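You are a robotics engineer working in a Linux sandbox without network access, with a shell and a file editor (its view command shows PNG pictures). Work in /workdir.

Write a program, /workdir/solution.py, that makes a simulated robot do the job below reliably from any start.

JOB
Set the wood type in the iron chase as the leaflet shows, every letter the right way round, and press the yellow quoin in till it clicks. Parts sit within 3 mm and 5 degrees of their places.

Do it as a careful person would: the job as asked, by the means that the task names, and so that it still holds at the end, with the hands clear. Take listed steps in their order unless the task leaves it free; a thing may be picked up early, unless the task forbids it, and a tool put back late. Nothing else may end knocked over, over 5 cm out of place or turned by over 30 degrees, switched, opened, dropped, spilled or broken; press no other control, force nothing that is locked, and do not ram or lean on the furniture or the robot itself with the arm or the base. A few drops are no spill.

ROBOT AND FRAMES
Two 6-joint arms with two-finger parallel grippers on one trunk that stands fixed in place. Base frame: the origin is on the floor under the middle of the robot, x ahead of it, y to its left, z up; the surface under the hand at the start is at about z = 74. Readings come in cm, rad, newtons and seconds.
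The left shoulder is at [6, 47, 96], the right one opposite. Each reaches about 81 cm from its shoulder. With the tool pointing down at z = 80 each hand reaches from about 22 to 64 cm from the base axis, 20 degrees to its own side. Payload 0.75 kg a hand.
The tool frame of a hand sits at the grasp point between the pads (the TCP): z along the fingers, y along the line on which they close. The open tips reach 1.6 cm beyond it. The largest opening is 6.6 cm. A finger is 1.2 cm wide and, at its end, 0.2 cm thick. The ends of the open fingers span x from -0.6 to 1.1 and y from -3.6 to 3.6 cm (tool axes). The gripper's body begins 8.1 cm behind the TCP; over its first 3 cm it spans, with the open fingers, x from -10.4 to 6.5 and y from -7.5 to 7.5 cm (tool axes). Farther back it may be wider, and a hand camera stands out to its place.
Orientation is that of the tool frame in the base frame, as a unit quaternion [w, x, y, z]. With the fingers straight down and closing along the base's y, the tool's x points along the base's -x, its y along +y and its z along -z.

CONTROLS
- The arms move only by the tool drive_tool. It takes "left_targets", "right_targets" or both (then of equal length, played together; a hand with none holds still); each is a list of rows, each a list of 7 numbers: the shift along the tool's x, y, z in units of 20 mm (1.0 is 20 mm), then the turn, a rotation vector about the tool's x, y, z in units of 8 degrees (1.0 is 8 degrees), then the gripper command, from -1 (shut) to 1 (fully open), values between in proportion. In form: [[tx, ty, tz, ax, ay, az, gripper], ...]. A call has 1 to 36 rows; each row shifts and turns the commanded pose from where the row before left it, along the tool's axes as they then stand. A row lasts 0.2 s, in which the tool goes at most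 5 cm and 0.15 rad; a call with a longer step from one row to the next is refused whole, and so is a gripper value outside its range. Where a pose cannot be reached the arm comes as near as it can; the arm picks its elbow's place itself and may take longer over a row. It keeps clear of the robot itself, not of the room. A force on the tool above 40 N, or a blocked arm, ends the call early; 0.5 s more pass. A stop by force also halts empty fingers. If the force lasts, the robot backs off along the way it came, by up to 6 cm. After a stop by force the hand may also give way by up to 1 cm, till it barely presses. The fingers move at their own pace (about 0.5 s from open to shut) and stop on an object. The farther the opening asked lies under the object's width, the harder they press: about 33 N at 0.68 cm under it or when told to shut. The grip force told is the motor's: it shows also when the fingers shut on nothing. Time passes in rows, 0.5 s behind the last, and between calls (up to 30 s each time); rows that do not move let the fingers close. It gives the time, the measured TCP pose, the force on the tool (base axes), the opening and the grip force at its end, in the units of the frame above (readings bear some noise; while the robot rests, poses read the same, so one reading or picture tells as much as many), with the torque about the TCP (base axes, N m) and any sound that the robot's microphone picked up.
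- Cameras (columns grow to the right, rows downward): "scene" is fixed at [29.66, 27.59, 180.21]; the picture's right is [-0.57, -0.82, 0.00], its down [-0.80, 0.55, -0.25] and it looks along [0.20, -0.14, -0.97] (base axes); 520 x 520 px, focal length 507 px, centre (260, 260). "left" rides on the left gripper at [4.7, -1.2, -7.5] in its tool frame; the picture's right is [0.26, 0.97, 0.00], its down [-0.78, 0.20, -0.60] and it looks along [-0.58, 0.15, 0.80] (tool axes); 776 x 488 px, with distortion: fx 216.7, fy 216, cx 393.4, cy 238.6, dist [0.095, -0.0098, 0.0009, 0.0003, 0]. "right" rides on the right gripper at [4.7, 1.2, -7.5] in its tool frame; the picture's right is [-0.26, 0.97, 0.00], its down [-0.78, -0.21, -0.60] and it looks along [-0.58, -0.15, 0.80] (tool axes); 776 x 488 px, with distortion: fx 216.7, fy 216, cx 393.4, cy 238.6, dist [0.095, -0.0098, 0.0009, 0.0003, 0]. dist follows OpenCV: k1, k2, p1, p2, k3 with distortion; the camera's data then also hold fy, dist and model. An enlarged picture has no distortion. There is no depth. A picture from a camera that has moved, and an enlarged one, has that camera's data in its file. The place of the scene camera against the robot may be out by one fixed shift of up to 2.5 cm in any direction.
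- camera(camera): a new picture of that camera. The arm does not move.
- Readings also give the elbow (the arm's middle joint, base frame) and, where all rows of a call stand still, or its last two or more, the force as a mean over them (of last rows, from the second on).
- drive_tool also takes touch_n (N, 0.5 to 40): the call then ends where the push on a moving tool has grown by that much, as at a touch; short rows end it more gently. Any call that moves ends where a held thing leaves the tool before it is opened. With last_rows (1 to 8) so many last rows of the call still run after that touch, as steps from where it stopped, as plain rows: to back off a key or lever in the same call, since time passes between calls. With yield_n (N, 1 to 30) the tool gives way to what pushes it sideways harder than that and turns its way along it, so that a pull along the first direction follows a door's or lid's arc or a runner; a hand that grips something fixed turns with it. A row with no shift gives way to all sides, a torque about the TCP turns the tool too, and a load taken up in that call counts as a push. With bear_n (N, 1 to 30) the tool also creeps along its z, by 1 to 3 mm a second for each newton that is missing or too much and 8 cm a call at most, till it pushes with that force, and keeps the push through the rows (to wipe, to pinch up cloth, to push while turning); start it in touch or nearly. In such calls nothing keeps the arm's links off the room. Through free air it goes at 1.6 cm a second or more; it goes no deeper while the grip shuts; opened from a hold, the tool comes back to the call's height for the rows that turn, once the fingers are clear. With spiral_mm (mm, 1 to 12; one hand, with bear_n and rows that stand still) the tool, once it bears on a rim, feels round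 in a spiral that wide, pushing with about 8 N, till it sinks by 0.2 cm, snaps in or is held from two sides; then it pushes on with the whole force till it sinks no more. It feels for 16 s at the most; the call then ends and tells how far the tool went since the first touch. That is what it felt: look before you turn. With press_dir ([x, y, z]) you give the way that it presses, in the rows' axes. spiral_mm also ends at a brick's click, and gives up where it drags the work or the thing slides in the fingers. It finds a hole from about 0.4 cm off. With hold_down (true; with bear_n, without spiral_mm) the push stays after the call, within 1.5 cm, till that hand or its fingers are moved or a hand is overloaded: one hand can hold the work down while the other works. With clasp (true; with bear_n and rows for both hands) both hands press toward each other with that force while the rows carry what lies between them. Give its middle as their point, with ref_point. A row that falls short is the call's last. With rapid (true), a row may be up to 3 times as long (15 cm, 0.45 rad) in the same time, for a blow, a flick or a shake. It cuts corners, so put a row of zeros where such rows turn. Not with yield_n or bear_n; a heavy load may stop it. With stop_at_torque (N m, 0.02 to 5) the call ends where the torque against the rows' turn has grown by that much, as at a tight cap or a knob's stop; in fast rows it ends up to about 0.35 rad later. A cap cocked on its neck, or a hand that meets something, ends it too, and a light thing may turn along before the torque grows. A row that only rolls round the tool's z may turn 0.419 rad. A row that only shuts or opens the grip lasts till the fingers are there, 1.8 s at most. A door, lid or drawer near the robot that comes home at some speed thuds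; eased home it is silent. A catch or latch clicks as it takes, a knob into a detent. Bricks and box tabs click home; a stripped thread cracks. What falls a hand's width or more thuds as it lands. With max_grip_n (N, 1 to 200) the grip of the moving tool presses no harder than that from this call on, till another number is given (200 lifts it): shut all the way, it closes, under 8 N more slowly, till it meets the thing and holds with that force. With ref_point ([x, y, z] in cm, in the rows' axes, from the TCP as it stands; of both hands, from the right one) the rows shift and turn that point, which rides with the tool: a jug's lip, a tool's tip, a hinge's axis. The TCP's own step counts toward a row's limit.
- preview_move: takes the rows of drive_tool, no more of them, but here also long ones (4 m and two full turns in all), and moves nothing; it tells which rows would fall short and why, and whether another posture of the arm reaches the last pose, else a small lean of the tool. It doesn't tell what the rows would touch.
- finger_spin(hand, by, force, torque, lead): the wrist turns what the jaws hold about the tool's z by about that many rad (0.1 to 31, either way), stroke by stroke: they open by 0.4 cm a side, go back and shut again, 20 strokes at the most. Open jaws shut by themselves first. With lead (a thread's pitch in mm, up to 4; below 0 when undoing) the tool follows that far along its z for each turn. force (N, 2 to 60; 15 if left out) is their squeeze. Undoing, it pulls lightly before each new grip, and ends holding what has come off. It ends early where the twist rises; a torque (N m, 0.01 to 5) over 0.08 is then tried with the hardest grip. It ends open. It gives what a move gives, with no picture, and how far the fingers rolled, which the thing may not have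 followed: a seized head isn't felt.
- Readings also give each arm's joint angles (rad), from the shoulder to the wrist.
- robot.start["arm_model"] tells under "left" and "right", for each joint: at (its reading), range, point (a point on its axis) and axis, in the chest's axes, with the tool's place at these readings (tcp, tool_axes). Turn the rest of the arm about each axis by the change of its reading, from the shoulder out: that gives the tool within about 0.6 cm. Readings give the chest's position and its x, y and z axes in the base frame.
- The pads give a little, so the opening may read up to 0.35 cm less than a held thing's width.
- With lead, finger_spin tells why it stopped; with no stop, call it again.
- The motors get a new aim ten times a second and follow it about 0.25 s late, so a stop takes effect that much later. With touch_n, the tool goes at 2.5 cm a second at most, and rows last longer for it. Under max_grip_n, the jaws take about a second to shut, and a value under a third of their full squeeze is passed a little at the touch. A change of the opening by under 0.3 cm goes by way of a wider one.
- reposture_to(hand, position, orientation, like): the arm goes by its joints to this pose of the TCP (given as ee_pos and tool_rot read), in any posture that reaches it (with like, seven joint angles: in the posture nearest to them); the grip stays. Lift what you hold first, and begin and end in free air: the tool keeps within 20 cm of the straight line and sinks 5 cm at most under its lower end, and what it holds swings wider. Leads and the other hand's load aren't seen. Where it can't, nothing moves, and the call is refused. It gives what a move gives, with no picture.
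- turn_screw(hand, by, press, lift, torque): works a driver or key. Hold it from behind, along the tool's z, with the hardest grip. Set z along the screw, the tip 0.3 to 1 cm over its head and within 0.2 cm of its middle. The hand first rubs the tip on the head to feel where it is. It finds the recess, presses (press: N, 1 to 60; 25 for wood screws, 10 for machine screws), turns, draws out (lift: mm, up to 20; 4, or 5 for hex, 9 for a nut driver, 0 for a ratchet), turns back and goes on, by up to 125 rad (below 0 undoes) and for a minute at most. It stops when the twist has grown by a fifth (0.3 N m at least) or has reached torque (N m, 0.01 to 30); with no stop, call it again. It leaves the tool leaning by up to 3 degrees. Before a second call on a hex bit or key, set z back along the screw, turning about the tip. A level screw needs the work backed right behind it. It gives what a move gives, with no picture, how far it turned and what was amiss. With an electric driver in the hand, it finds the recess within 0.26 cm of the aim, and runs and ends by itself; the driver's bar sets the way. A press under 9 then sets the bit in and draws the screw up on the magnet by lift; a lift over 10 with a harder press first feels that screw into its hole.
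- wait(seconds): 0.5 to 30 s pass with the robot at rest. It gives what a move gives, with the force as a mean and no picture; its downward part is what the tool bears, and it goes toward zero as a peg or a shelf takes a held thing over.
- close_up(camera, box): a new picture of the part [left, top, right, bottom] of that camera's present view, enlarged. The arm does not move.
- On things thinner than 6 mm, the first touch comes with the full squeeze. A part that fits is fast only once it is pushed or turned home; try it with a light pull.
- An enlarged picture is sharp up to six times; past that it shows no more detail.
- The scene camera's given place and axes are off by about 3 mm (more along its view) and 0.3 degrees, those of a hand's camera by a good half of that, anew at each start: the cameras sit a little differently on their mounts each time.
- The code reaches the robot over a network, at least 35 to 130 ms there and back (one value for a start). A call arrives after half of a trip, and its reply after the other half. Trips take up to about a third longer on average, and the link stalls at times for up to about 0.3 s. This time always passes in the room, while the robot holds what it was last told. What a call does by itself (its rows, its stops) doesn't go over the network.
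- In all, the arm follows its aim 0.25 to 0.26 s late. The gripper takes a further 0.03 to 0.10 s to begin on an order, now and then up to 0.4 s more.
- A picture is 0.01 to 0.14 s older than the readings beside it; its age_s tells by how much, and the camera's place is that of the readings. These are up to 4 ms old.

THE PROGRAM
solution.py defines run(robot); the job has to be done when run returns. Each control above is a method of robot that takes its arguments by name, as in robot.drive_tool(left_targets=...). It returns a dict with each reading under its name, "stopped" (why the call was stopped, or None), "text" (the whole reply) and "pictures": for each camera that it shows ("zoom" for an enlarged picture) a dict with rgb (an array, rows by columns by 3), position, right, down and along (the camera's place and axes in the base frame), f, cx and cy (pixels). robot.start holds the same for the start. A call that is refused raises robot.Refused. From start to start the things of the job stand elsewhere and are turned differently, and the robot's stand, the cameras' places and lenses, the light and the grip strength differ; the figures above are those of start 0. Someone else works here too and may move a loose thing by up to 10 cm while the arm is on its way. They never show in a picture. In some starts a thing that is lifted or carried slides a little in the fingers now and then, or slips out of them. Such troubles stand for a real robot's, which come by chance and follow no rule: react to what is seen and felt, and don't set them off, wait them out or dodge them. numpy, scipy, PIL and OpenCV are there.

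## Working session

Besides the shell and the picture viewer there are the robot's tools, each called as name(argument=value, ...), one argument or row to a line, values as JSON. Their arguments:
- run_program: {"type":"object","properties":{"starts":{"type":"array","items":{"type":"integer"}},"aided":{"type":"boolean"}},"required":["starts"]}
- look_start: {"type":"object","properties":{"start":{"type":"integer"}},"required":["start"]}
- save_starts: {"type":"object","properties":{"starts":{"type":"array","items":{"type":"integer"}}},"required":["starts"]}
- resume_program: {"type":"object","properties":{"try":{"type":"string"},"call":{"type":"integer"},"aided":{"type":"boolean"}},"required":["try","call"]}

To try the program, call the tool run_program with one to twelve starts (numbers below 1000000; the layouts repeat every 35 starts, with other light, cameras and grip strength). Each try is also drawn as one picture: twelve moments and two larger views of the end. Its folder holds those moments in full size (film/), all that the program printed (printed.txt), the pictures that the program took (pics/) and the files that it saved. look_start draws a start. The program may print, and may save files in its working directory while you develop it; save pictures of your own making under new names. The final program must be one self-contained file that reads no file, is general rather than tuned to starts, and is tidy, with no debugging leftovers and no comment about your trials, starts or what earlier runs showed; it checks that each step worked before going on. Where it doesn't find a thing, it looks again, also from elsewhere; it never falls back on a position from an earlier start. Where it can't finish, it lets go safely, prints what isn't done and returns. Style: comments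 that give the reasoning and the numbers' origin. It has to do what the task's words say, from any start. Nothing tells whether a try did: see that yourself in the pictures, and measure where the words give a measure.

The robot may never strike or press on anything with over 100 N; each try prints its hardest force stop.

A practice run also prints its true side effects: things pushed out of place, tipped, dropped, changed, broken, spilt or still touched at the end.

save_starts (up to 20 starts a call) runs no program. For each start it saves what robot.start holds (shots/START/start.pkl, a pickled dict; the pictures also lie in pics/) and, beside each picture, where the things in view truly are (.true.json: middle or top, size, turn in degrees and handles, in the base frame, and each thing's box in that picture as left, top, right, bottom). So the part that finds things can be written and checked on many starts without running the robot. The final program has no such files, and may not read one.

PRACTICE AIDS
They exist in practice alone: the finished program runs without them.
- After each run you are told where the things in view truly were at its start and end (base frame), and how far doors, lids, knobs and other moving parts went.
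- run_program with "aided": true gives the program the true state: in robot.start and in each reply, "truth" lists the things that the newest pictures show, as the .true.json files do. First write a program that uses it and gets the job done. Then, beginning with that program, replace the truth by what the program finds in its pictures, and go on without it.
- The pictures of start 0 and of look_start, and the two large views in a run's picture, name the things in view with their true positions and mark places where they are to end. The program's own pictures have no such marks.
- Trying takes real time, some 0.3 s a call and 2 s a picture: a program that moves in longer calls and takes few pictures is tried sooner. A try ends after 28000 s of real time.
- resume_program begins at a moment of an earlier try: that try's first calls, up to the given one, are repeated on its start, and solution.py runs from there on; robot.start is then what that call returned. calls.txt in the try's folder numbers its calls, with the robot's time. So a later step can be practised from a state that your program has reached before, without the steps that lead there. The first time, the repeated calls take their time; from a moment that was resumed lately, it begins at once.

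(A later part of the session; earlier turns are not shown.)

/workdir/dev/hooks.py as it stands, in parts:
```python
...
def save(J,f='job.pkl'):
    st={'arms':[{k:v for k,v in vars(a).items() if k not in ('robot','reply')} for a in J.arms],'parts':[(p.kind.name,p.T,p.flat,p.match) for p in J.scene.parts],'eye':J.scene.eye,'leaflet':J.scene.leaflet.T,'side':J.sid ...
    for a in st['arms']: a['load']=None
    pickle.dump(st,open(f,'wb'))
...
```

```bash
cd /workdir; cat dev/lg; cat dev/x2.py; dev/lg 032_start161 | tail -40 | cut -c1-220
```

```text
#!/bin/bash
# compact log
d=$(ls -d /workdir/runs/$1* | head -1); shift
grep -v "grasp cost\|  seat\|  grip\|> fetch\|fingers\|  poses" $d/log.txt | sed 's/np.float64//; s/  */ /g' | cut -c1-${W:-150}
from hooks import *
import random
wrap(Scene,'reread',lambda r,S,v,p,o:r is not p and log('REREAD',ps(p),p.seen,'->',ps(r),r.seen))
def final(J):
    log('FINAL',' '.join('%s%s'%(pl.kind.name[:2],'-' if p is None else '(%.2f %.2f %.1f)'%(*p.step_from(pl.T)[:2],p.step_from(pl.T)[5]/DEG)) for pl,p in J.assign()))
    print('calls',CALLS[0],'rounds',RN[0],'cpu %.0f'%time.process_time(),'chase',np.r_[CHASE.T[:2,3],rotvec(CHASE.T[:3,:3])[2]/DEG],[e for e in EVENTS if 'heard' in e])
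wrap(Job,'report',lambda r,J:final(J))
RN=[0]; wrap(Job,'advance',before=lambda J:RN.__setitem__(0,RN[0]+1))
def inject(seed,n):
    rnd=random.Random(seed); when=set(rnd.sample(range(1,20),n)); count=[0]; follow=Arm.follow; take=Job.take; armed=[False]
    def take2(J,r):
        a=take(J,r); count[0]+=1; armed[0]=count[0] in when; return a
    def follow2(a,path,*k,**kw):
        if armed[0] and a.load is not None and len(path)>4:
            armed[0]=False; cut=len(path) if rnd.random()<.4 else rnd.randint(len(path)//3,len(path))
            follow(a,path[:cut]); a.bodies(); log('INJECT drop',ps(a.load)); a.grip(a.gap+1); a.grip(0); raise Setback('injected drop of '+a.load.kind.name)
        return follow(a,path,*k,**kw)
    Job.take=take2; Arm.follow=follow2
def run(robot):
    cfg=json.load(open('/workdir/dev/cfg.json')); sol.ROUNDS=cfg.get('n',70); s=int(os.getcwd().split('start')[-1])
    if s in cfg.get('drop',[]): inject(s,cfg.get('drops',3))
    sol.run(Counting(robot))
1467 way True 2 [-4.56 4.61 1.74] [-4.06 3.86 1.64]
1472 lower l lean 45 elbow 1.94 [ 0.04 -0.08 0.06]
1474 slide [ 1. -1. 0.] [-3.95 3.85 1.59] miss [ 0.12 -0.02 -0.04] [-0.21 -0.2 -0.22]
1479 look 119 l ok 0.60/172 0.98/287 ch [ 0.13 -0.09 0.08] corr 0.00 0.01 H(-4.19 3.93 1.30 y-0.1 t0.0) 0.90
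1479 > take T(4.79 30.45 1.00 y127.7 t0.0) #618
1483 look 120 l ok 0.97/157 0.00/0 ch [ 0.13 -0.09 0.08] corr 0.00 0.00 T(4.85 30.41 1.00 y128.1 t0.0) 0.96
1485 lower l lean 0 elbow 1.56 [-0.01 -0.05 -0.07]
1490 look 121 l ok 0.98/151 0.00/0 ch [ 0.13 -0.09 0.08] corr 0.00 0.00 T(4.60 30.42 5.01 y128.1 t1.1~) 0.98
1490 > put T #625
1490 way True 4 [-4.55 7.48 2.88] [-4.09 6.73 1.63]
1497 look 122 l ok 0.84/192 0.95/383 ch [ 0.13 -0.08 0.06] corr 0.00 0.00 T(-4.51 7.52 5.15 y0.2 t0.8~) 0.80
1497 way True 4 [-4.54 7.24 2.88] [-4.08 6.74 1.63]
1501 lower l lean 1 elbow 1.69 [-0.06 -0.01 -0.02]
1502 slide [ 0. -1.3 0. ] [-4.65 6.77 2.74] miss [-0.11 0.03 -0.14] [ 0.3 0.04 -0.08]
1506 slide [ 0. -1. 0.] [-4.47 6.8 1.56] miss [ 0.06 0.07 -0.07] [ 0.08 -0.06 0.11]
1509 slide [ 1. -0.5 0. ] [-3.97 6.8 1.57] miss [ 0.11 0.06 -0.06] [ 0.07 -0.06 0.1 ]
1514 look 123 l ok 0.87/109 0.99/472 ch [ 0.14 -0.11 0.01] corr 0.00 0.00 T(-4.10 6.78 1.30 y0.4 t0.0) 0.84
1514 > take qu(-16.83 4.55 0.55 y18.8 t0.1) #636
1519 look 124 l ok 0.96/231 0.82/148 ch [ 0.15 -0.08 -0.03] corr 0.00 0.00 qu(-16.70 4.58 0.55 y19.1 t0.0) 1.00
1523 lower l lean 20 elbow 1.86 [-0.18 -0.01 -0.06]
1526 look 125 l ok 0.93/212 0.78/118 ch [ 0.15 -0.08 -0.03] corr 0.00 0.00 qu(-16.93 4.81 4.53 y18.5 t1.6~) 0.91
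1526 > put quoin #644
1526 way True 5 [-7.31 0.33 2.38] [-6.55 -0.17 1.23]
1529 look 126 l ok 0.93/193 0.99/81 ch [ 0.17 -0.08 -0.01] corr 0.00 0.00 qu(-7.51 0.67 4.18 y0.6 t0.7~) 0.88
1530 way True 5 [-7.29 0.32 2.38] [-6.54 -0.18 1.23]
1534 lower l lean 19 elbow 1.23 [ 0.07 -0.01 0.11]
1536 slide [ 1.5 -0. 0. ] [-6.61 0.19 2.25] miss [-0.07 -0.13 -0.13] [ 0.08 0.21 -0.18]
1542 slide [ 1. -0. 0.] [-6.62 0.06 1.99] miss [-0.08 -0.25 -0.14] [-0.46 -0.17 -0.19]
1545 slide [ 1. -1. 0.] [-6.57 -0.06 1.91] miss [-0.03 0.12 -0.22] [ 0.12 0.31 -0.17]
1553 slide [ 0.6 -0.6 0. ] [-6.62 -0.07 1.02] miss [-0.08 0.11 -0.21] [ 0.1 0.32 -0.15]
1555 SOUND heard: snap
1557 SOUND heard: pop
1559 look 127 l ok 0.90/131 0.96/164 ch [ 0.21 -0.12 -0.05] corr 0.00 0.00 qu(-6.67 -0.12 0.85 y0.1 t0.0) 0.85
1559 > lock #658
1565 look 128 l ok 0.83/196 0.97/149 ch [ 0.23 -0.08 0.16] corr 0.00 0.00 qu(-6.64 -0.01 0.85 y0.1 t0.0) 0.93
1567 SOUND heard: snap
1567 lower l lean 8 elbow 1.67 [-0.18 0.02 -0.02]
1579 survey 19 missing [] st:82/97 st:100/96 qu:93/78 A:84/77 H:89/79 R:83/85 G:93/81 N:91/81 *:95/87 M:94/72 T:84/95 D:87/74 R:86/76 B:83/84 I:80/83 
1579 > inspect [] #669
1579 FINAL M(0.02 -0.17 -0.1) E(-0.00 -0.10 -0.3) R(0.02 -0.09 -0.1) R(0.04 -0.15 -0.1) Y(0.00 -0.09 -1.2) st(-0.10 -0.13 -0.1) *(-0.02 -0.17 0.1) A(-
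```

```bash
cd /workdir; ls runs/032_start161; cat runs/032_start161/printed.txt | cut -c1-300; W=170 dev/lg 032_start114 | grep -n "Setback\|SETBACK\|> take\|> put\|> push\|> lock\|STOP\|SOUND\|survey\|REREAD" | cut -c1-120 | head -150
```

```text
calls.txt
film
film.png
joints.txt
log.txt
moves.pkl
ov
pics
printed.txt
solution.py
st
Setback: E isn't where it was
Setback: injected drop of R
Setback: injected drop of Y
Setback: injected drop of Y
Setback: injected drop of *
calls 669 rounds 40 cpu 85 chase [ 0.2  -0.14 -0.02] ['heard: snap', 'heard: pop', 'heard: snap']
Done: the type is set and the quoin has clicked.
2: 47 survey 18 missing ['strip'] st:74/0 qu:90/0 *:94/0 *:94/0 R:78/0 M:70/0 Y:75/0 H:80/0 B:88/0 R:76/0 R:75/0 T:86/0 
11: 131 survey 18 missing ['strip'] st:74/76 qu:90/90 *:94/92 *:94/96 R:78/82 M:70/67 Y:75/78 H:80/82 B:88/86 R:76/78 R:
29: 244 > take M(0.13 -39.41 0.10 y22.6 t0.0) #80
33: 260 > put M #87
41: 288 > take E(-4.91 -22.42 1.00 y89.3 t0.0) #99
45: 313 > put E #107
52: 339 > take R(13.91 6.88 0.10 y-11.9 t0.0) #118
56: 357 > put R #128
65: 372 > take R(-0.88 4.58 1.30 y-0.4 t0.0) #139
69: 386 > put R #149
77: 399 > take R(10.23 -16.52 1.00 y158.1 t0.0) #158
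81: 419 > put R #170
89: 450 > take R(-1.05 -4.64 1.30 y90.4 t0.0) #179
93: 473 > put R #190
101: 498 > take Y(0.70 20.06 1.00 y56.7 t0.0) #200
105: 514 > put Y #207
114: 541 > take st(-16.64 -21.51 0.58 y0.1 t0.0) #219
118: 559 > put strip #226
120: 561 !! Setback stopped in row 9 (left hand): the held thing left the tool; the commanded pose is now the measured o
123: 581 survey 18 missing ['strip'] st:74/75 qu:90/89 *:94/92 *:94/94 R:99/69 M:84/70 Y:81/71 H:80/81 B:88/87 R:85/69 R
134: 650 > take st(-16.22 -20.22 0.57 y-0.1 t0.0) #262
138: 668 > put strip #270
147: 706 > push ('st(1.08 -0.09 0.88 y-179.4 t0.0)', (1.0262434215962775)) #284
153: 725 > push ('M(5.83 -6.12 1.32 y-0.5 t0.1)', (-0.15374909017192528)) #292
159: 751 > push ('st(3.24 -0.11 0.88 y-179.6 t0.0)', (0.7324273850814668)) #302
165: 778 > take *(-12.22 13.15 1.00 y2.4 t0.0) #311
169: 801 > put * #320
176: 833 > take A(-9.70 -38.41 0.10 y156.7 t0.0) #332
180: 859 > put A #342
187: 886 > take N(-8.32 -26.43 1.00 y98.6 t0.0) #352
191: 903 > put N #360
198: 929 > take D(-18.15 13.24 1.00 y153.1 t0.0) #371
202: 952 > put D #380
209: 984 > take *(7.03 -23.94 1.00 y69.5 t0.0) #391
213:1009 > put * #401
219:1024 > take *(-11.55 -6.11 1.00 y90.1 t0.0) #407
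223:1046 > put * #417
232:1075 > take st(-17.36 30.86 0.57 y163.6 t0.0) #428
236:1091 > put strip #436
244:1114 > push ('st(-3.03 -0.01 0.88 y-179.5 t0.0)', (0.6384394250114974)) #445
250:1133 > push ('M(6.32 -6.13 1.30 y0.7 t0.0)', (0.3055747145215622)) #454
256:1148 > push ('Y(6.42 6.34 1.30 y0.9 t0.1)', (0.05228437648428188)) #461
262:1182 survey 19 missing [] st:100/26 qu:90/88 *:98/15 *:97/19 R:99/65 M:98/64 Y:75/68 H:80/78 B:88/88 R:85/67 R:75/80
264:1194 REREAD D(0.35 2.18 2.97 y1.1 t2.1) 0.5423728813559322 -> D(0.29 3.09 1.52 y0.9 t1.3~) 0.8198198198198198
270:1234 survey 17 missing ['A', '*'] st:78/9 qu:90/91 *:89/92 R:99/66 M:98/63 Y:75/68 H:80/80 B:88/86 R:85/72 R:75/81 T
274:1257 survey 17 missing ['A', 'strip'] qu:90/90 *:89/92 R:99/64 M:98/70 Y:75/69 H:80/81 B:88/89 R:85/64 R:75/81 T:86/
311:1430 survey 18 missing ['strip'] qu:90/89 *:89/93 R:99/65 M:98/63 Y:75/69 H:80/85 B:88/85 R:85/62 R:75/77 T:86/87 I:
313:1430 > push ('st(3.37 -0.36 0.87 y177.7 t0.1)', (-4.1)) #598
316:1442 > push ('*(0.39 -6.89 1.30 y0.4 t0.0)', (-0.08218204858561683)) #604
319:1455 > push ('*(0.62 -6.85 1.30 y0.6 t0.0)', (-0.012512976816726647)) #609
322:1468 > push ('*(0.71 -6.88 1.30 y1.5 t0.0)', (0.27892109523513775)) #614
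324:1481 REREAD *(0.69 -6.90 1.30 y1.7 t0.0) 0.3944954128440367 -> *(1.76 -6.78 1.30 y0.9 t1.1~) 0.8811881188118812
330:1507 survey 17 missing ['A', 'strip'] qu:90/89 *:83/92 R:99/65 M:98/64 Y:75/67 H:80/83 B:88/88 R:85/65 R:75/79 T:86/
333:1529 survey 17 missing ['A', 'strip'] qu:90/88 *:83/93 R:99/63 M:98/63 Y:75/65 H:80/86 B:88/86 R:85/68 R:75/78 T:86/
337:1538 > push ('A(0.65 -3.27 1.30 y1.2 t0.0)', (0.1962185619585416)) #649
338:1538 > push ('N(0.58 0.09 1.30 y1.1 t0.1)', (0.1356889362077787)) #649
339:1538 > push ('D(0.51 3.10 1.30 y1.3 t0.1)', (0.177856255023328)) #649
340:1538 > push ('*(0.45 6.20 1.29 y1.2 t0.1)', (0.17622324414007495)) #649
343:1545 > push ('A(0.64 -3.30 1.30 y1.3 t0.0)', (0.2333867628610962)) #651
349:1560 > push ('N(0.53 0.15 1.30 y1.0 t0.1)', (0.1303654583019772)) #660
352:1572 > push ('N(0.58 0.14 1.30 y1.0 t0.0)', (0.11455093716191574)) #665
358:1582 > push ('D(0.50 3.18 1.30 y1.1 t0.1)', (0.1298585274804435)) #672
364:1594 > push ('*(0.43 6.27 1.29 y1.0 t0.1)', (0.08924958090704106)) #679
370:1603 > push ('st(-2.50 -0.34 0.87 y1.0 t0.0)', (0.5514931740046632)) #686
373:1611 > push ('st(-2.97 -0.37 0.87 y-2.5 t0.0)', (-4.1)) #692
379:1627 > take B(13.99 28.77 0.10 y165.8 t0.0) #702
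383:1641 > put B #713
390:1660 > take R(13.56 36.27 0.10 y10.7 t0.0) #723
394:1669 > put R #730
401:1684 > take I(12.90 17.47 0.50 y-136.2 t79.0~) #739
402:1692 REREAD I(12.91 17.63 0.91 y-135.5 t96.7~) 0.0 -> I(12.99 17.60 0.73 y43.8 t17.5~) 0.9431818181818182
406:1697 > put I #748
413:1714 > take G(-10.76 36.32 0.10 y-174.8 t0.0) #759
417:1723 > put G #767
424:1742 > take H(-0.88 -13.33 1.00 y74.1 t0.1) #777
428:1751 > put H #784
435:1771 > take T(-1.11 29.43 1.00 y171.0 t0.0) #794
439:1780 > put T #802
455:1820 > take qu(-16.50 0.02 0.55 y-0.0 t0.1) #823
459:1829 > put quoin #829
469:1858 > lock #842
472:1870 SOUND heard: snap
473:1881 survey 19 missing [] qu:82/87 *:100/94 R:99/64 M:98/63 Y:75/64 H:87/76 B:81/77 R:85/62 R:79/72 T:95/80 I:90/74 
```

```bash
cd /workdir; W=210 dev/lg 032_start114 | sed -n '110,165p;230,380p' | cut -c1-210
```

```text
 527 slide [-0. -1.3 -0. ] [5.62 6.36 2.89] miss [ 0.03 -0.06 -0. ] [-0.1 -0.05 0.19]
 531 slide [-0. -1. -0.] [5.61 6.4 1.61] miss [ 0.02 -0.02 -0.04] [-0.2 -0.1 0.27]
 533 slide [ 1. -0.5 -0. ] [5.9 6.38 1.58] miss [-0.14 -0.04 -0.07] [-0.02 0.04 0.15]
 541 look 50 l ok 0.90/305 0.85/396 ch [ 0.04 -0.01 -0.04] corr 0.01 0.01 Y(6.00 6.52 1.30 y-0.6 t0.0) 0.81
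 541 > take st(-16.64 -21.51 0.58 y0.1 t0.0) #219
 551 look 51 l ok 0.99/196 0.00/0 ch [ 0.04 -0.01 -0.04] corr 0.01 0.01 st(-16.49 -21.53 0.57 y0.1 t0.0) 1.00
 554 lower l lean 20 elbow 0.73 [-0.11 -0. 0.1 ]
 558 look 52 l ok 0.99/150 0.60/5 ch [ 0.04 -0.02 -0.04] corr 0.01 0.01 st(-16.48 -21.44 4.09 y0.0 t0.4~) 1.00
 559 > put strip #226
 559 way True 3 [1.49 0.48 2.04] [ 1.49 -0.12 0.99]
 561 !! Setback stopped in row 9 (left hand): the held thing left the tool; the commanded pose is now the measured one #227
 561 > recover #227
 563 FORGET st(-16.48 -21.44 4.09 y0.0 t0.4~) 1.0
 581 survey 18 missing ['strip'] st:74/75 qu:90/89 *:94/92 *:94/94 R:99/69 M:84/70 Y:81/71 H:80/81 B:88/87 R:85/69 R:75/81 T:86/86 I:90/85 D:79/80 E:91/83 G:86/86 A:87/85 N:87/83
 581 > inspect [] #239
 581 > search #239
 589 look 53 r ok 1.00/301 0.96/134 ch [ 0.03 -0.01 -0.02] corr 0.01 0.01
 596 look 54 r ok 0.98/177 0.78/131 ch [ 0.03 -0.01 -0.07] corr 0.01 0.02
 611 look 55 l ok 0.99/293 0.99/135 ch [ 0.01 -0.03 -0.06] corr 0.01 0.01
 617 look 56 l ok 1.00/239 0.82/128 ch [ 0.02 -0.03 -0.05] corr 0.00 0.01
 622 look 57 l ok 0.98/256 0.92/488 ch [ 0.03 -0.02 -0. ] corr 0.00 0.00
 629 look 58 l ok 0.99/216 0.92/421 ch [ 0.03 -0.02 0.02] corr 0.00 0.00
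 643 look 59 r NO 1.00/18 0.00/0 ch [ 0.03 -0.02 0.02] corr 0.00 0.00
 649 look 60 r ok 0.92/339 0.00/0 ch [ 0.03 -0.02 0.02] corr 0.01 0.01
 650 > take st(-16.22 -20.22 0.57 y-0.1 t0.0) #262
 657 look 61 r ok 0.99/176 0.00/0 ch [ 0.03 -0.02 0.02] corr 0.01 0.01 st(-16.24 -20.26 0.57 y-0.4 t0.0) 1.00
 661 lower r lean 20 elbow 1.29 [0.01 0.11 0.11]
 668 look 62 r ok 0.99/149 0.50/2 ch [ 0.03 -0.02 0.02] corr 0.00 0.01 st(-16.48 -20.48 3.94 y-0.6 t1.8~) 1.00
 668 > put strip #270
 668 way True 3 [1.48 0.48 2.04] [ 1.48 -0.12 0.99]
 682 look 63 r ok 0.99/129 0.99/360 ch [ 0.02 -0.03 -0.02] corr 0.00 0.01 st(1.75 0.59 6.00 y-180.0 t6.2~) 1.00
 682 way True 3 [1.47 0.47 2.04] [ 1.47 -0.13 0.99]
 690 lower r lean 25 elbow 0.85 [ 0.03 -0.04 -0.01]
 693 slide [-0. -1. -0.] [ 1.4 -0.02 1.94] miss [-0.08 0.12 -0.1 ] [-0.13 -0.07 0.19]
 698 slide [-0. -0.7 -0. ] [1.2 0.08 1.4 ] miss [-0.27 0.21 0.41] [-0.08 -0.09 0.4 ]
 700 slide [-0. -0.7 -1. ] [ 1.21 -0.01 1.07] miss [-0.26 0.13 0.08] [-0.06 0.11 0.2 ]
 706 look 64 r ok 0.96/101 0.99/337 ch [ 0.02 -0.05 -0.02] corr 0.00 0.00 st(1.08 -0.09 0.88 y-179.4 t0.0) 0.98
 706 > push ('st(1.08 -0.09 0.88 y-179.4 t0.0)', (1.0262434215962775)) #284
 713 lower r lean 36 elbow 0.98 [-0.07 -0.05 -0.15]
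 717 slide [0. 0. 0.] [2.37 1.43 0.78] miss [-0.08 -0.02 -0.1 ] [-0.25 0.24 0.02]
 719 slide [ 1.7 -0. 0. ] [2.51 1.47 0.76] miss [ 0.07 0.02 -0.12] [ 0.09 -0.26 0.05]
 721 slide [0. 0. 0.] [2.18 1.11 0.54] miss [ 0.08 -0.33 -0.34] [-0.19 0.05 -0.38]
 725 look 65 r ok 1.00/57 0.89/273 ch [ 0.13 0.01 -0.17] corr 0.01 0.01 st(3.42 -0.05 0.87 y179.6 t0.0) 0.96
 725 > push ('M(5.83 -6.12 1.32 y-0.5 t0.1)', (-0.15374909017192528)) #292
 742 lower r lean 24 elbow 0.98 [0. 0.18 0.09]
 743 slide [0. 0. 0.] [ 3.93 -6.19 1.8 ] miss [ 0.02 -0.07 -0.01] [-0.02 0.09 -0.24]
 744 slide [ 1.7 -0.01 0. ] [ 4.07 -6.09 1.89] miss [0.15 0.03 0.07] [ 0.18 -0.48 -0.06]
 746 slide [0. 0. 0.] [ 3.59 -6.39 1.8 ] miss [ 0.02 -0.27 -0.02] [-0.06 -0.02 -0.11]
 751 look 66 r ok 0.97/176 0.96/382 ch [ 0.17 0.02 -0.05] corr 0.00 0.00 M(6.17 -6.06 1.30 y-0.2 t0.0) 0.71
 751 > push ('st(3.24 -0.11 0.88 y-179.6 t0.0)', (0.7324273850814668)) #302
 768 lower r lean 36 elbow 0.89 [-0.08 -0.07 0.04]
 770 slide [0. 0. 0.] [2.43 1.12 0.7 ] miss [-0.17 -0.02 -0.19] [-0.24 0.41 -0.36]
 772 slide [ 1.7 -0. 0. ] [2.68 1.12 0.8 ] miss [ 0.08 -0.02 -0.08] [-0.15 0.01 -0.06]
 774 slide [0. 0. 0.] [2.33 1.09 0.76] miss [ 0.08 -0.05 -0.12] [ 0.13 -0.07 -0.04]
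 777 look 67 r ok 0.96/57 0.91/294 ch [ 0.25 0.07 -0.01] corr 0.01 0.02 st(3.54 0.07 0.87 y179.8 t0.0) 0.91
 778 > take *(-12.22 13.15 1.00 y2.4 t0.0) #311
1068 slide [ 1. -0.5 0. ] [1.06 6.39 1.49] miss [-0.12 -0.08 0.06] [-0.38 -0.13 0.05]
1074 look 91 l ok 0.94/155 0.98/341 ch [0.29 0.07 0.11] corr 0.00 0.01 *(1.14 6.54 1.30 y0.1 t0.0) 0.98
1075 > take st(-17.36 30.86 0.57 y163.6 t0.0) #428
1083 look 92 l ok 0.94/121 0.00/0 ch [0.29 0.07 0.11] corr 0.00 0.01 st(-17.30 30.83 0.58 y163.8 t0.0) 0.87
1086 lower l lean 0 elbow 2.41 [0.11 0.06 0.07]
1091 look 93 l ok 0.97/163 0.00/0 ch [0.29 0.07 0.11] corr 0.01 0.01 st(-16.64 30.60 4.58 y163.5 t0.9~) 1.00
1091 > put strip #436
1091 way True 3 [-3.36 0.56 2.04] [-3.36 -0.04 0.99]
1098 look 94 l ok 0.92/206 0.99/254 ch [0.29 0.07 0.08] corr 0.00 0.00 st(-3.57 0.45 4.98 y179.5 t6.7~) 1.00
1098 way True 3 [-3.36 0.56 2.04] [-3.36 -0.04 0.99]
1101 lower l lean 6 elbow 0.83 [-0.06 0.03 0.02]
1103 slide [ 0. -1. -0.] [-3.2 -0.01 2.07] miss [0.16 0.03 0.03] [ 0.13 -0.13 0.13]
1108 slide [ 0. -0.7 -0. ] [-3.14 0.01 0.88] miss [ 0.21 0.05 -0.11] [ 0.05 -0.27 0.38]
1114 look 95 l ok 0.94/107 0.99/294 ch [0.31 0.03 0.12] corr 0.00 0.00 st(-3.03 -0.01 0.88 y-179.5 t0.0) 0.99
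1114 > push ('st(-3.03 -0.01 0.88 y-179.5 t0.0)', (0.6384394250114974)) #445
1120 lower l lean 12 elbow 1.25 [-0.05 -0.01 -0.04]
1124 slide [0. 0. 0.] [-2.69 -0.48 0.8 ] miss [-0.06 -0.22 0.04] [-0.13 -0.27 -0.13]
1126 slide [1.7 0. 0. ] [-2.67 -0.51 0.8 ] miss [-0.04 -0.24 0.04] [-0.22 -0.37 -0.36]
1128 slide [0. 0. 0.] [-2.93 -0.25 0.52] miss [ 0.05 0.02 -0.24] [0.18 0.08 0.15]
1133 look 96 l ok 0.76/108 0.99/334 ch [ 0.54 -0.05 0.08] corr 0.01 0.01 st(-1.14 -0.10 0.88 y180.0 t0.0) 1.00
1133 > push ('M(6.32 -6.13 1.30 y0.7 t0.0)', (0.3055747145215622)) #454
1137 lower l lean 24 elbow 0.81 [-0.02 -0.05 0.14]
1139 slide [0. 0. 0.] [ 4.45 -6.56 1.75] miss [-0.16 0. -0.12] [ 0.24 0.08 -0.3 ]
1141 slide [1.7 0. 0. ] [ 4.48 -6.57 1.76] miss [-0.12 -0.01 -0.11] [ 0.25 0.1 -0.21]
1143 slide [0. 0. 0.] [ 4.37 -6.48 1.75] miss [ 0.11 0.08 -0.12] [ 0.06 -0.05 0.32]
1148 look 97 l ok 0.82/98 0.99/229 ch [ 0.78 -0.31 0.79] corr 0.01 0.00 M(6.88 -6.29 1.30 y0.8 t0.0) 0.99
1148 > push ('Y(6.42 6.34 1.30 y0.9 t0.1)', (0.05228437648428188)) #461
1158 lower l lean 24 elbow 1.18 [ 0.15 -0.01 0.06]
1160 slide [0. 0. 0.] [4.35 6.84 1.72] miss [-0.25 0.13 -0.15] [-0.05 0.27 0.11]
1162 slide [1.7 0.02 0. ] [4.4 6.8 1.74] miss [-0.2 0.08 -0.13] [ 0.05 0.16 -0.12]
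1163 slide [0. 0. 0.] [4.26 6.78 1.84] miss [ 0.01 0.08 -0.03] [-0.24 0.03 0.4 ]
1168 look 98 l ok 0.80/151 0.90/500 ch [ 0.82 -0.3 0.63] corr 0.00 0.01 Y(6.50 6.36 1.30 y1.7 t0.0) 0.75
1182 survey 19 missing [] st:100/26 qu:90/88 *:98/15 *:97/19 R:99/65 M:98/64 Y:75/68 H:80/78 B:88/88 R:85/67 R:75/80 T:86/88 I:90/92 D:86/28 E:91/75 G:86/85 A:99/22 N:96/16 st:90/58
1182 > inspect ['strip', '*', '*', 'D', 'A', 'N', 'strip'] #477
1194 REREAD D(0.35 2.18 2.97 y1.1 t2.1) 0.5423728813559322 -> D(0.29 3.09 1.52 y0.9 t1.3~) 0.8198198198198198
1195 FORGET A(1.48 -3.42 1.31 y0.0 t0.2) 0.2833333333333333
1196 look 99 l ok 0.92/382 0.96/515 ch [ 0.83 -0.33 0.62] corr 0.00 0.00 st(-0.51 -0.24 0.87 y-179.4 t0.0) 0.78 D(0.31 3.18 1.30 y1.1 t0.0) 0.82 A(1.48 -3.42 1.31 y0.0 t0.2) 0.28 LOST N(0.39 0.13 1.30 y0.0 t0.0
1203 look 100 l ok 0.94/433 0.94/394 ch [ 0.82 -0.32 0.64] corr 0.00 0.00 *(0.07 6.25 1.30 y0.2 t0.0) 0.90
1209 FORGET *(1.45 -6.90 1.31 y179.4 t0.2) 0.3986013986013986
1209 look 101 l ok 0.89/357 0.93/568 ch [ 0.82 -0.29 0.65] corr 0.00 0.00 *(1.45 -6.90 1.31 y179.4 t0.2) 0.40 LOST
1234 survey 17 missing ['A', '*'] st:78/9 qu:90/91 *:89/92 R:99/66 M:98/63 Y:75/68 H:80/80 B:88/86 R:85/72 R:75/81 T:86/88 I:90/89 D:81/71 E:91/71 G:86/84 N:74/58 st:66/84
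1234 > inspect ['strip'] #493
1240 FORGET st(-0.47 -0.31 0.88 y-179.4 t0.0) 0.3684210526315789
1240 look 102 l ok 0.87/430 0.88/511 ch [ 0.85 -0.32 0.59] corr 0.00 0.00 st(-0.47 -0.31 0.88 y-179.4 t0.0) 0.37 LOST
1257 survey 17 missing ['A', 'strip'] qu:90/90 *:89/92 R:99/64 M:98/70 Y:75/69 H:80/81 B:88/89 R:85/64 R:75/81 T:86/87 I:90/94 D:81/73 E:91/78 G:86/85 N:74/56 st:66/87 *:79/0
1257 > inspect [] #506
1257 > search #506
1262 look 103 l ok 0.94/177 0.95/383 ch [ 0.85 -0.36 0.56] corr 0.00 0.01
1270 look 104 l ok 0.96/136 0.90/382 ch [ 0.83 -0.35 0.57] corr 0.00 0.00
1278 look 105 l ok 0.99/268 0.98/167 ch [ 0.82 -0.32 0.56] corr 0.00 0.00
1281 look 106 l ok 0.99/248 0.82/147 ch [ 0.82 -0.31 0.55] corr 0.00 0.00
1284 look 107 l ok 0.96/202 0.92/384 ch [ 0.83 -0.32 0.63] corr 0.00 0.00
1292 look 108 l ok 0.98/167 0.95/315 ch [ 0.84 -0.31 0.65] corr 0.00 0.00
1301 look 109 r NO 1.00/18 0.00/0 ch [ 0.84 -0.31 0.65] corr 0.00 0.00
1305 look 110 r ok 0.97/386 0.00/0 ch [ 0.84 -0.31 0.65] corr 0.00 0.00
1308 look 111 r ok 0.94/519 0.92/146 ch [ 0.84 -0.28 0.63] corr 0.00 0.00
1312 look 112 r ok 0.97/290 0.83/440 ch [ 0.83 -0.29 0.63] corr 0.00 0.01
1317 look 113 r ok 0.92/486 0.84/160 ch [ 0.83 -0.29 0.63] corr 0.01 0.02
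1326 look 114 l ok 0.99/395 0.00/0 ch [ 0.83 -0.29 0.63] corr 0.00 0.01
1329 look 115 l ok 1.00/55 0.00/0 ch [ 0.83 -0.29 0.63] corr 0.00 0.00
1332 look 116 l NO 1.00/48 0.00/0 ch [ 0.83 -0.29 0.63] corr 0.00 0.00
1336 look 117 l ok 0.99/247 0.00/0 ch [ 0.83 -0.29 0.63] corr 0.00 0.00
1339 look 118 l ok 0.98/322 0.96/163 ch [ 0.82 -0.3 0.65] corr 0.00 0.00
1344 look 119 l ok 0.99/107 0.96/355 ch [ 0.82 -0.3 0.6 ] corr 0.00 0.00
1347 look 120 l ok 0.99/303 0.85/252 ch [ 0.84 -0.28 0.65] corr 0.00 0.00
1357 look 121 r ok 1.00/238 0.00/0 ch [ 0.84 -0.28 0.65] corr 0.00 0.00
1360 look 122 r NO 1.00/8 0.00/0 ch [ 0.84 -0.28 0.65] corr 0.00 0.00
1363 look 123 r NO 1.00/4 0.00/0 ch [ 0.84 -0.28 0.65] corr 0.00 0.00
1366 look 124 r ok 1.00/159 0.00/0 ch [ 0.84 -0.28 0.65] corr 0.00 0.00
1370 look 125 r ok 1.00/272 0.76/144 ch [ 0.83 -0.28 0.61] corr 0.00 0.00
1375 look 126 r ok 0.97/90 1.00/50 ch [ 0.83 -0.28 0.61] corr 0.00 0.01
1386 look 127 l ok 0.99/273 0.89/139 ch [ 0.82 -0.29 0.6 ] corr 0.00 0.00
1389 look 128 l ok 0.99/154 0.00/0 ch [ 0.82 -0.29 0.6 ] corr 0.00 0.00
1392 look 129 l NO 1.00/32 0.00/0 ch [ 0.82 -0.29 0.6 ] corr 0.00 0.00
1396 look 130 l NO 0.00/0 0.00/0 ch [ 0.82 -0.29 0.6 ] corr 0.00 0.00
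1399 look 131 l NO 0.00/0 0.00/0 ch [ 0.82 -0.29 0.6 ] corr 0.00 0.00
1402 look 132 l NO 0.00/0 0.00/0 ch [ 0.82 -0.29 0.6 ] corr 0.00 0.00
1406 look 133 l NO 0.00/0 0.00/0 ch [ 0.82 -0.29 0.6 ] corr 0.00 0.00
1415 look 134 r NO 0.00/0 0.00/0 ch [ 0.82 -0.29 0.6 ] corr 0.00 0.00
1419 look 135 r NO 0.00/0 0.00/0 ch [ 0.82 -0.29 0.6 ] corr 0.00 0.00
1421 look 136 r NO 0.00/0 0.00/0 ch [ 0.82 -0.29 0.6 ] corr 0.00 0.00
1430 survey 18 missing ['strip'] qu:90/89 *:89/93 R:99/65 M:98/63 Y:75/69 H:80/85 B:88/85 R:85/62 R:75/77 T:86/87 I:90/89 D:81/69 E:91/77 G:86/85 N:74/57 st:66/89 *:79/75 A:73/56
1430 > inspect [] #598
1430 > push ('st(3.37 -0.36 0.87 y177.7 t0.1)', (-4.1)) #598
1438 lower l lean 24 elbow 0.92 [ 0.39 -0.55 1.67]
1442 look 137 l ok 1.00/164 0.98/269 ch [ 0.86 -0.3 0.62] corr 0.00 0.00 st(3.51 -0.39 0.88 y177.8 t0.0) 0.97
1442 > push ('*(0.39 -6.89 1.30 y0.4 t0.0)', (-0.08218204858561683)) #604
1452 lower l lean 24 elbow 1.10 [-0.22 0.16 0.66]
1455 look 138 l ok 0.97/246 0.90/178 ch [ 0.87 -0.33 0.67] corr 0.00 0.00 *(0.62 -6.85 1.30 y0.6 t0.0) 0.92
1455 > push ('*(0.62 -6.85 1.30 y0.6 t0.0)', (-0.012512976816726647)) #609
1463 lower l lean 24 elbow 1.05 [ 0.19 -0.4 0.79]
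1468 look 139 l ok 0.99/178 0.92/202 ch [ 0.83 -0.34 0.67] corr 0.00 0.00 *(0.71 -6.88 1.30 y1.5 t0.0) 0.75
1468 > push ('*(0.71 -6.88 1.30 y1.5 t0.0)', (0.27892109523513775)) #614
1475 lower l lean 24 elbow 0.82 [ 0.17 -0.12 0.75]
1481 REREAD *(0.69 -6.90 1.30 y1.7 t0.0) 0.3944954128440367 -> *(1.76 -6.78 1.30 y0.9 t1.1~) 0.8811881188118812
1481 look 140 l ok 0.89/91 0.95/274 ch [ 0.83 -0.33 0.74] corr 0.00 0.01 *(1.77 -6.79 1.30 y0.5 t0.0) 0.88
1481 > inspect ['*', 'D', 'N', 'A'] #618
1489 FORGET A(-2.43 4.83 2.22 y36.5 t84.0~) 0.0
1489 look 141 l ok 0.94/342 0.92/430 ch [ 0.84 -0.33 0.76] corr 0.00 0.00 *(0.42 6.25 1.30 y1.4 t0.0) 0.83 D(0.48 3.14 1.30 y0.7 t0.0) 0.80 A(-2.43 4.83 2.22 y36.5 t84.0~) 0.00 LOST
1492 look 142 l ok 0.94/289 0.93/399 ch [ 0.83 -0.33 0.68] corr 0.00 0.00 N(0.55 0.16 1.30 y1.4 t0.0) 0.71
1507 survey 17 missing ['A', 'strip'] qu:90/89 *:83/92 R:99/65 M:98/64 Y:75/67 H:80/83 B:88/88 R:85/65 R:75/79 T:86/88 I:90/92 D:79/73 E:91/82 G:86/86 N:71/54 st:96/22 *:88/81
1507 > inspect ['strip'] #632
1514 look 143 l ok 0.93/150 0.92/379 ch [ 0.85 -0.36 0.7 ] corr 0.00 0.00 st(4.28 -0.39 0.88 y-179.5 t0.0) 0.97
1529 survey 17 missing ['A', 'strip'] qu:90/88 *:83/93 R:99/63 M:98/63 Y:75/65 H:80/86 B:88/86 R:85/68 R:75/78 T:86/89 I:90/94 D:79/73 E:91/71 G:86/86 N:71/57 st:96/95 *:88/79
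1529 > inspect [] #646
1529 > search #646
1535 look 144 r ok 0.89/528 0.92/575 ch [ 0.87 -0.37 0.67] corr 0.01 0.02
1538 > push ('A(0.65 -3.27 1.30 y1.2 t0.0)', (0.1962185619585416)) #649
1538 > push ('N(0.58 0.09 1.30 y1.1 t0.1)', (0.1356889362077787)) #649
1538 > push ('D(0.51 3.10 1.30 y1.3 t0.1)', (0.177856255023328)) #649
1538 > push ('*(0.45 6.20 1.29 y1.2 t0.1)', (0.17622324414007495)) #649
1539 > inspect ['strip'] #649
1545 look 145 r ok 0.90/209 0.96/341 ch [ 0.86 -0.36 0.72] corr 0.00 0.01 st(-2.56 -0.29 0.87 y0.9 t0.0) 0.75
1545 > push ('A(0.64 -3.30 1.30 y1.3 t0.0)', (0.2333867628610962)) #651
1551 lower r lean 24 elbow 0.82 [ 0.04 0.01 -0.2 ]
1554 slide [0. 0. 0.] [-0.16 -3.59 1.6 ] miss [-0.12 0. -0.11] [-0.18 0.05 0.13]
1555 slide [ 1.7 0.02 -0. ] [ 0.04 -3.52 1.6 ] miss [ 0.09 0.07 -0.11] [ 0.13 -0.27 0.21]
1556 slide [0. 0. 0.] [-0.56 -3.75 0.92] miss [-0.16 -0.15 -0.79] [-0.25 0.14 0.19]
1560 look 146 r ok 0.96/52 0.99/201 ch [ 0.83 -0.3 0.65] corr 0.00 0.00 A(1.74 -3.24 1.30 y0.7 t0.0) 0.89
1560 > push ('N(0.53 0.15 1.30 y1.0 t0.1)', (0.1303654583019772)) #660
1570 lower r lean 24 elbow 0.91 [0.18 0.3 0.95]
1572 look 147 r ok 0.97/194 0.95/228 ch [ 0.89 -0.32 0.68] corr 0.00 0.00 N(0.58 0.14 1.30 y1.0 t0.0) 0.90
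1572 > push ('N(0.58 0.14 1.30 y1.0 t0.0)', (0.11455093716191574)) #665
1574 lower r lean 24 elbow 0.84 [0.03 0.06 0.16]
1576 slide [0. 0. 0.] [-0.56 0.08 1.69] miss [-0.16 -0.06 -0.17] [-0.08 0.27 0.01]
1578 slide [1.7 0.02 0. ] [-0.21 0.41 2.04] miss [0.19 0.26 0.18] [ 0.51 -0.68 0.18]
1580 slide [0. 0. 0.] [-0.59 0.3 2.19] miss [0.16 0.16 0.33] [ 0.45 -0.34 0.11]
1582 look 148 r ok 0.99/94 0.94/239 ch [ 0.88 -0.32 0.65] corr 0.00 0.01 N(1.73 0.05 1.30 y0.8 t0.0) 0.98
1582 > push ('D(0.50 3.18 1.30 y1.1 t0.1)', (0.1298585274804435)) #672
1586 lower r lean 36 elbow 1.02 [-0.03 -0.07 -0.1 ]
1588 slide [0. 0. 0.] [-0.7 3.36 1.64] miss [-0.24 -0.12 -0.24] [-0.41 -0.12 0.08]
1590 slide [1.7 0.02 0. ] [-0.34 3.44 2.03] miss [ 0.13 -0.03 0.15] [-0.02 -0.48 0.02]
1592 slide [0. 0. 0.] [-0.89 3.59 1.93] miss [-0.07 0.11 0.05] [ 0.03 -0.1 -0.09]
1594 look 149 r ok 0.96/298 0.98/172 ch [ 0.89 -0.33 0.73] corr 0.00 0.00 D(1.71 3.05 1.30 y0.9 t0.0) 0.80
1594 > push ('*(0.43 6.27 1.29 y1.0 t0.1)', (0.08924958090704106)) #679
1596 lower r lean 46 elbow 1.03 [ 0.03 -0.08 -0.05]
1598 slide [0. 0. 0.] [-0.7 6.48 1.83] miss [-0.21 -0.06 -0.1 ] [ 0.08 0.29 -0.21]
1600 slide [1.7 0.02 0. ] [-0.37 6.38 1.97] miss [ 0.13 -0.16 0.04] [ 0.03 -0.41 0.02]
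1601 slide [0. 0. 0.] [-0.65 6.58 2.21] miss [0.2 0.05 0.28] [ 0.17 -0.59 -0.14]
1603 look 150 r ok 0.96/270 0.98/123 ch [ 0.9 -0.35 0.66] corr 0.00 0.01 *(1.68 6.25 1.30 y0.7 t0.0) 1.00
1603 > push ('st(-2.50 -0.34 0.87 y1.0 t0.0)', (0.5514931740046632)) #686
1609 lower r lean 24 elbow 0.93 [0.1 0.35 0.43]
1611 look 151 r ok 0.95/154 0.95/242 ch [ 0.87 -0.33 0.72] corr 0.00 0.00 st(-2.97 -0.37 0.87 y-2.5 t0.0) 1.00
1611 > push ('st(-2.97 -0.37 0.87 y-2.5 t0.0)', (-4.1)) #692
1618 lower r lean 24 elbow 1.02 [-0.04 -0.05 -0.46]
1622 slide [0. 0. 0.] [-1.69 -5.18 0.59] miss [ 0.02 -0.21 -0.13] [-0.27 -0.07 0.25]
1623 slide [ 1.7 0.02 -0. ] [-1.62 -4.78 0.61] miss [ 0.09 0.2 -0.1 ] [ 0.27 -0.33 0.44]
1625 slide [0. 0. 0.] [-1.91 -5.06 0.99] miss [ 0.15 -0.08 0.28] [ 0.3 0.07 -0.04]
1627 look 152 r ok 0.74/168 0.99/160 ch [ 0.95 -0.31 0.73] corr 0.00 0.00 st(-0.77 -0.29 0.87 y0.8 t0.0) 0.95
1627 > take B(13.99 28.77 0.10 y165.8 t0.0) #702
1635 look 153 l ok 0.97/117 0.00/0 ch [ 0.95 -0.31 0.73] corr 0.00 0.00 B(13.96 28.77 0.10 y165.9 t0.0) 0.91
```

View /workdir/runs/032_start114/film.png

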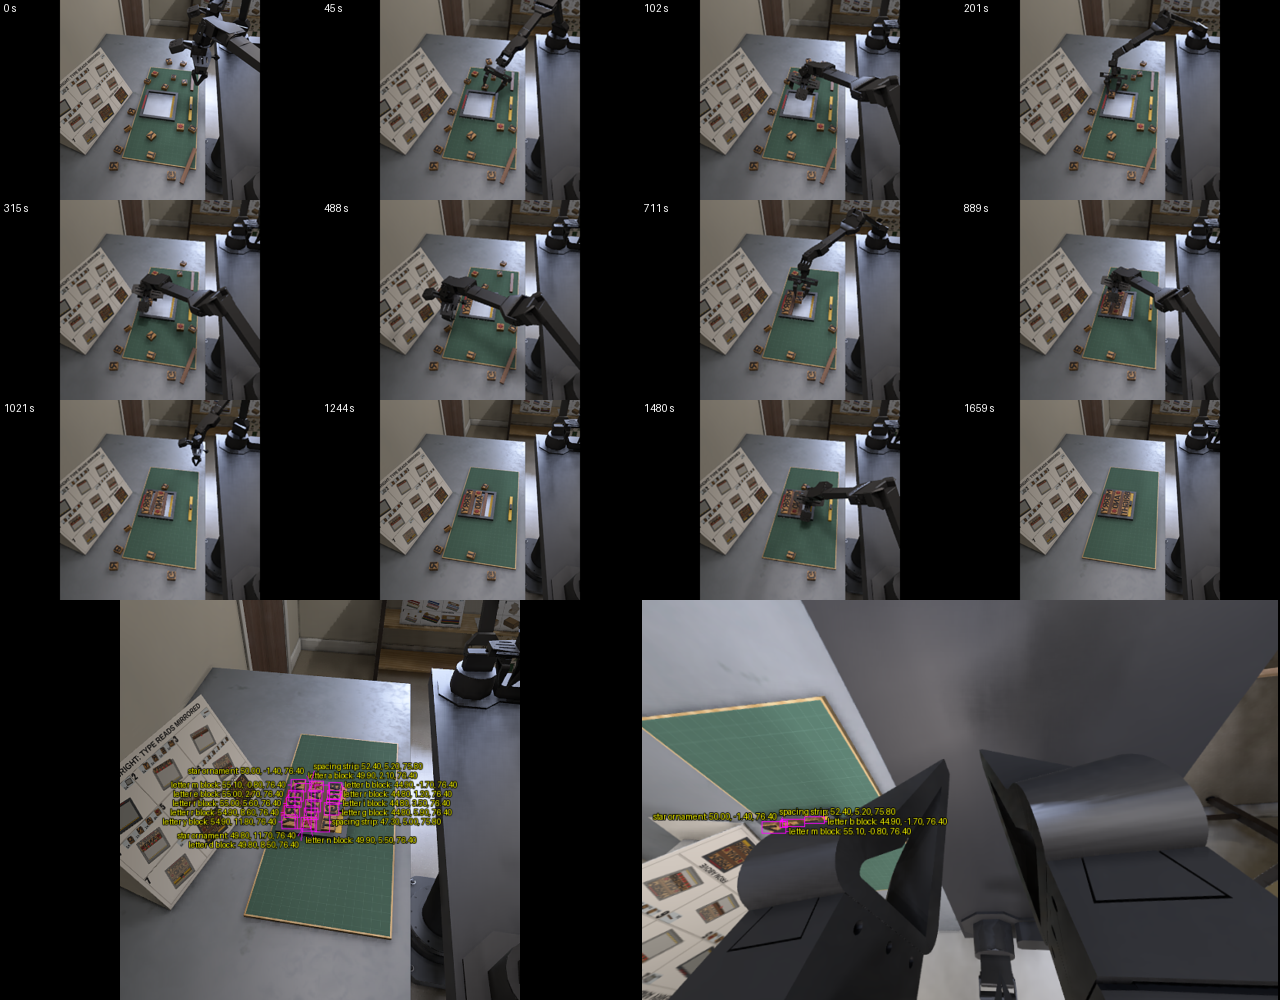

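```bash
cd /workdir/runs/032_start114; python3 -c "
from PIL import Image
ims=[Image.open('ov/%03d.jpg'%k) for k in (95,96,97,98)]
print([i.size for i in ims])
w,h=ims[0].size
s=800/w
o=Image.new('RGB',(1600,int(h*s)*2))
for k,i in enumerate(ims): o.paste(i.resize((800,int(h*s))),((k%2)*800,(k//2)*int(h*s)))
o.save('/tmp/a.png')"; sed -n 1,400p log.txt | grep -n "" | sed -n 1,1p; grep -n "^11[2-6][0-9]" log.txt | cut -c1-260
```

```text
[(776, 487), (776, 487), (776, 487), (776, 487)]
1:  12 chase (array([47.92,  6.46, 74.9 ]), array([0.  , 0.  , 0.36])) (np.float64(0.894456289978678), 938, np.float64(0.7724215246636771), 892)
386:1120   lower l lean 12 elbow 1.25 [-0.05 -0.01 -0.04]
387:1124   slide [0. 0. 0.] [-2.69 -0.48  0.8 ] miss [-0.06 -0.22  0.04] [-0.13 -0.27 -0.13]
388:1126   slide [1.7 0.  0. ] [-2.67 -0.51  0.8 ] miss [-0.04 -0.24  0.04] [-0.22 -0.37 -0.36]
389:1128   slide [0. 0. 0.] [-2.93 -0.25  0.52] miss [ 0.05  0.02 -0.24] [0.18 0.08 0.15]
390:1133 look 96 l ok 0.76/108 0.99/334 ch [ 0.54 -0.05  0.08] corr 0.01 0.01 st(-1.14 -0.10 0.88 y180.0 t0.0) 1.00
391:1133 > push ('M(6.32 -6.13 1.30 y0.7 t0.0)', np.float64(0.3055747145215622)) #454
392:1137   lower l lean 24 elbow 0.81 [-0.02 -0.05  0.14]
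393:1139   slide [0. 0. 0.] [ 4.45 -6.56  1.75] miss [-0.16  0.   -0.12] [ 0.24  0.08 -0.3 ]
394:1141   slide [1.7 0.  0. ] [ 4.48 -6.57  1.76] miss [-0.12 -0.01 -0.11] [ 0.25  0.1  -0.21]
395:1143   slide [0. 0. 0.] [ 4.37 -6.48  1.75] miss [ 0.11  0.08 -0.12] [ 0.06 -0.05  0.32]
396:1148 look 97 l ok 0.82/98 0.99/229 ch [ 0.78 -0.31  0.79] corr 0.01 0.00 M(6.88 -6.29 1.30 y0.8 t0.0) 0.99
397:1148 > push ('Y(6.42 6.34 1.30 y0.9 t0.1)', np.float64(0.05228437648428188)) #461
398:1158   lower l lean 24 elbow 1.18 [ 0.15 -0.01  0.06]
399:1160   slide [0. 0. 0.] [4.35 6.84 1.72] miss [-0.25  0.13 -0.15] [-0.05  0.27  0.11]
400:1162   slide [1.7  0.02 0.  ] [4.4  6.8  1.74] miss [-0.2   0.08 -0.13] [ 0.05  0.16 -0.12]
401:1163   slide [0. 0. 0.] [4.26 6.78 1.84] miss [ 0.01  0.08 -0.03] [-0.24  0.03  0.4 ]
402:1168 look 98 l ok 0.80/151 0.90/500 ch [ 0.82 -0.3   0.63] corr 0.00 0.01 Y(6.50 6.36 1.30 y1.7 t0.0) 0.75
```

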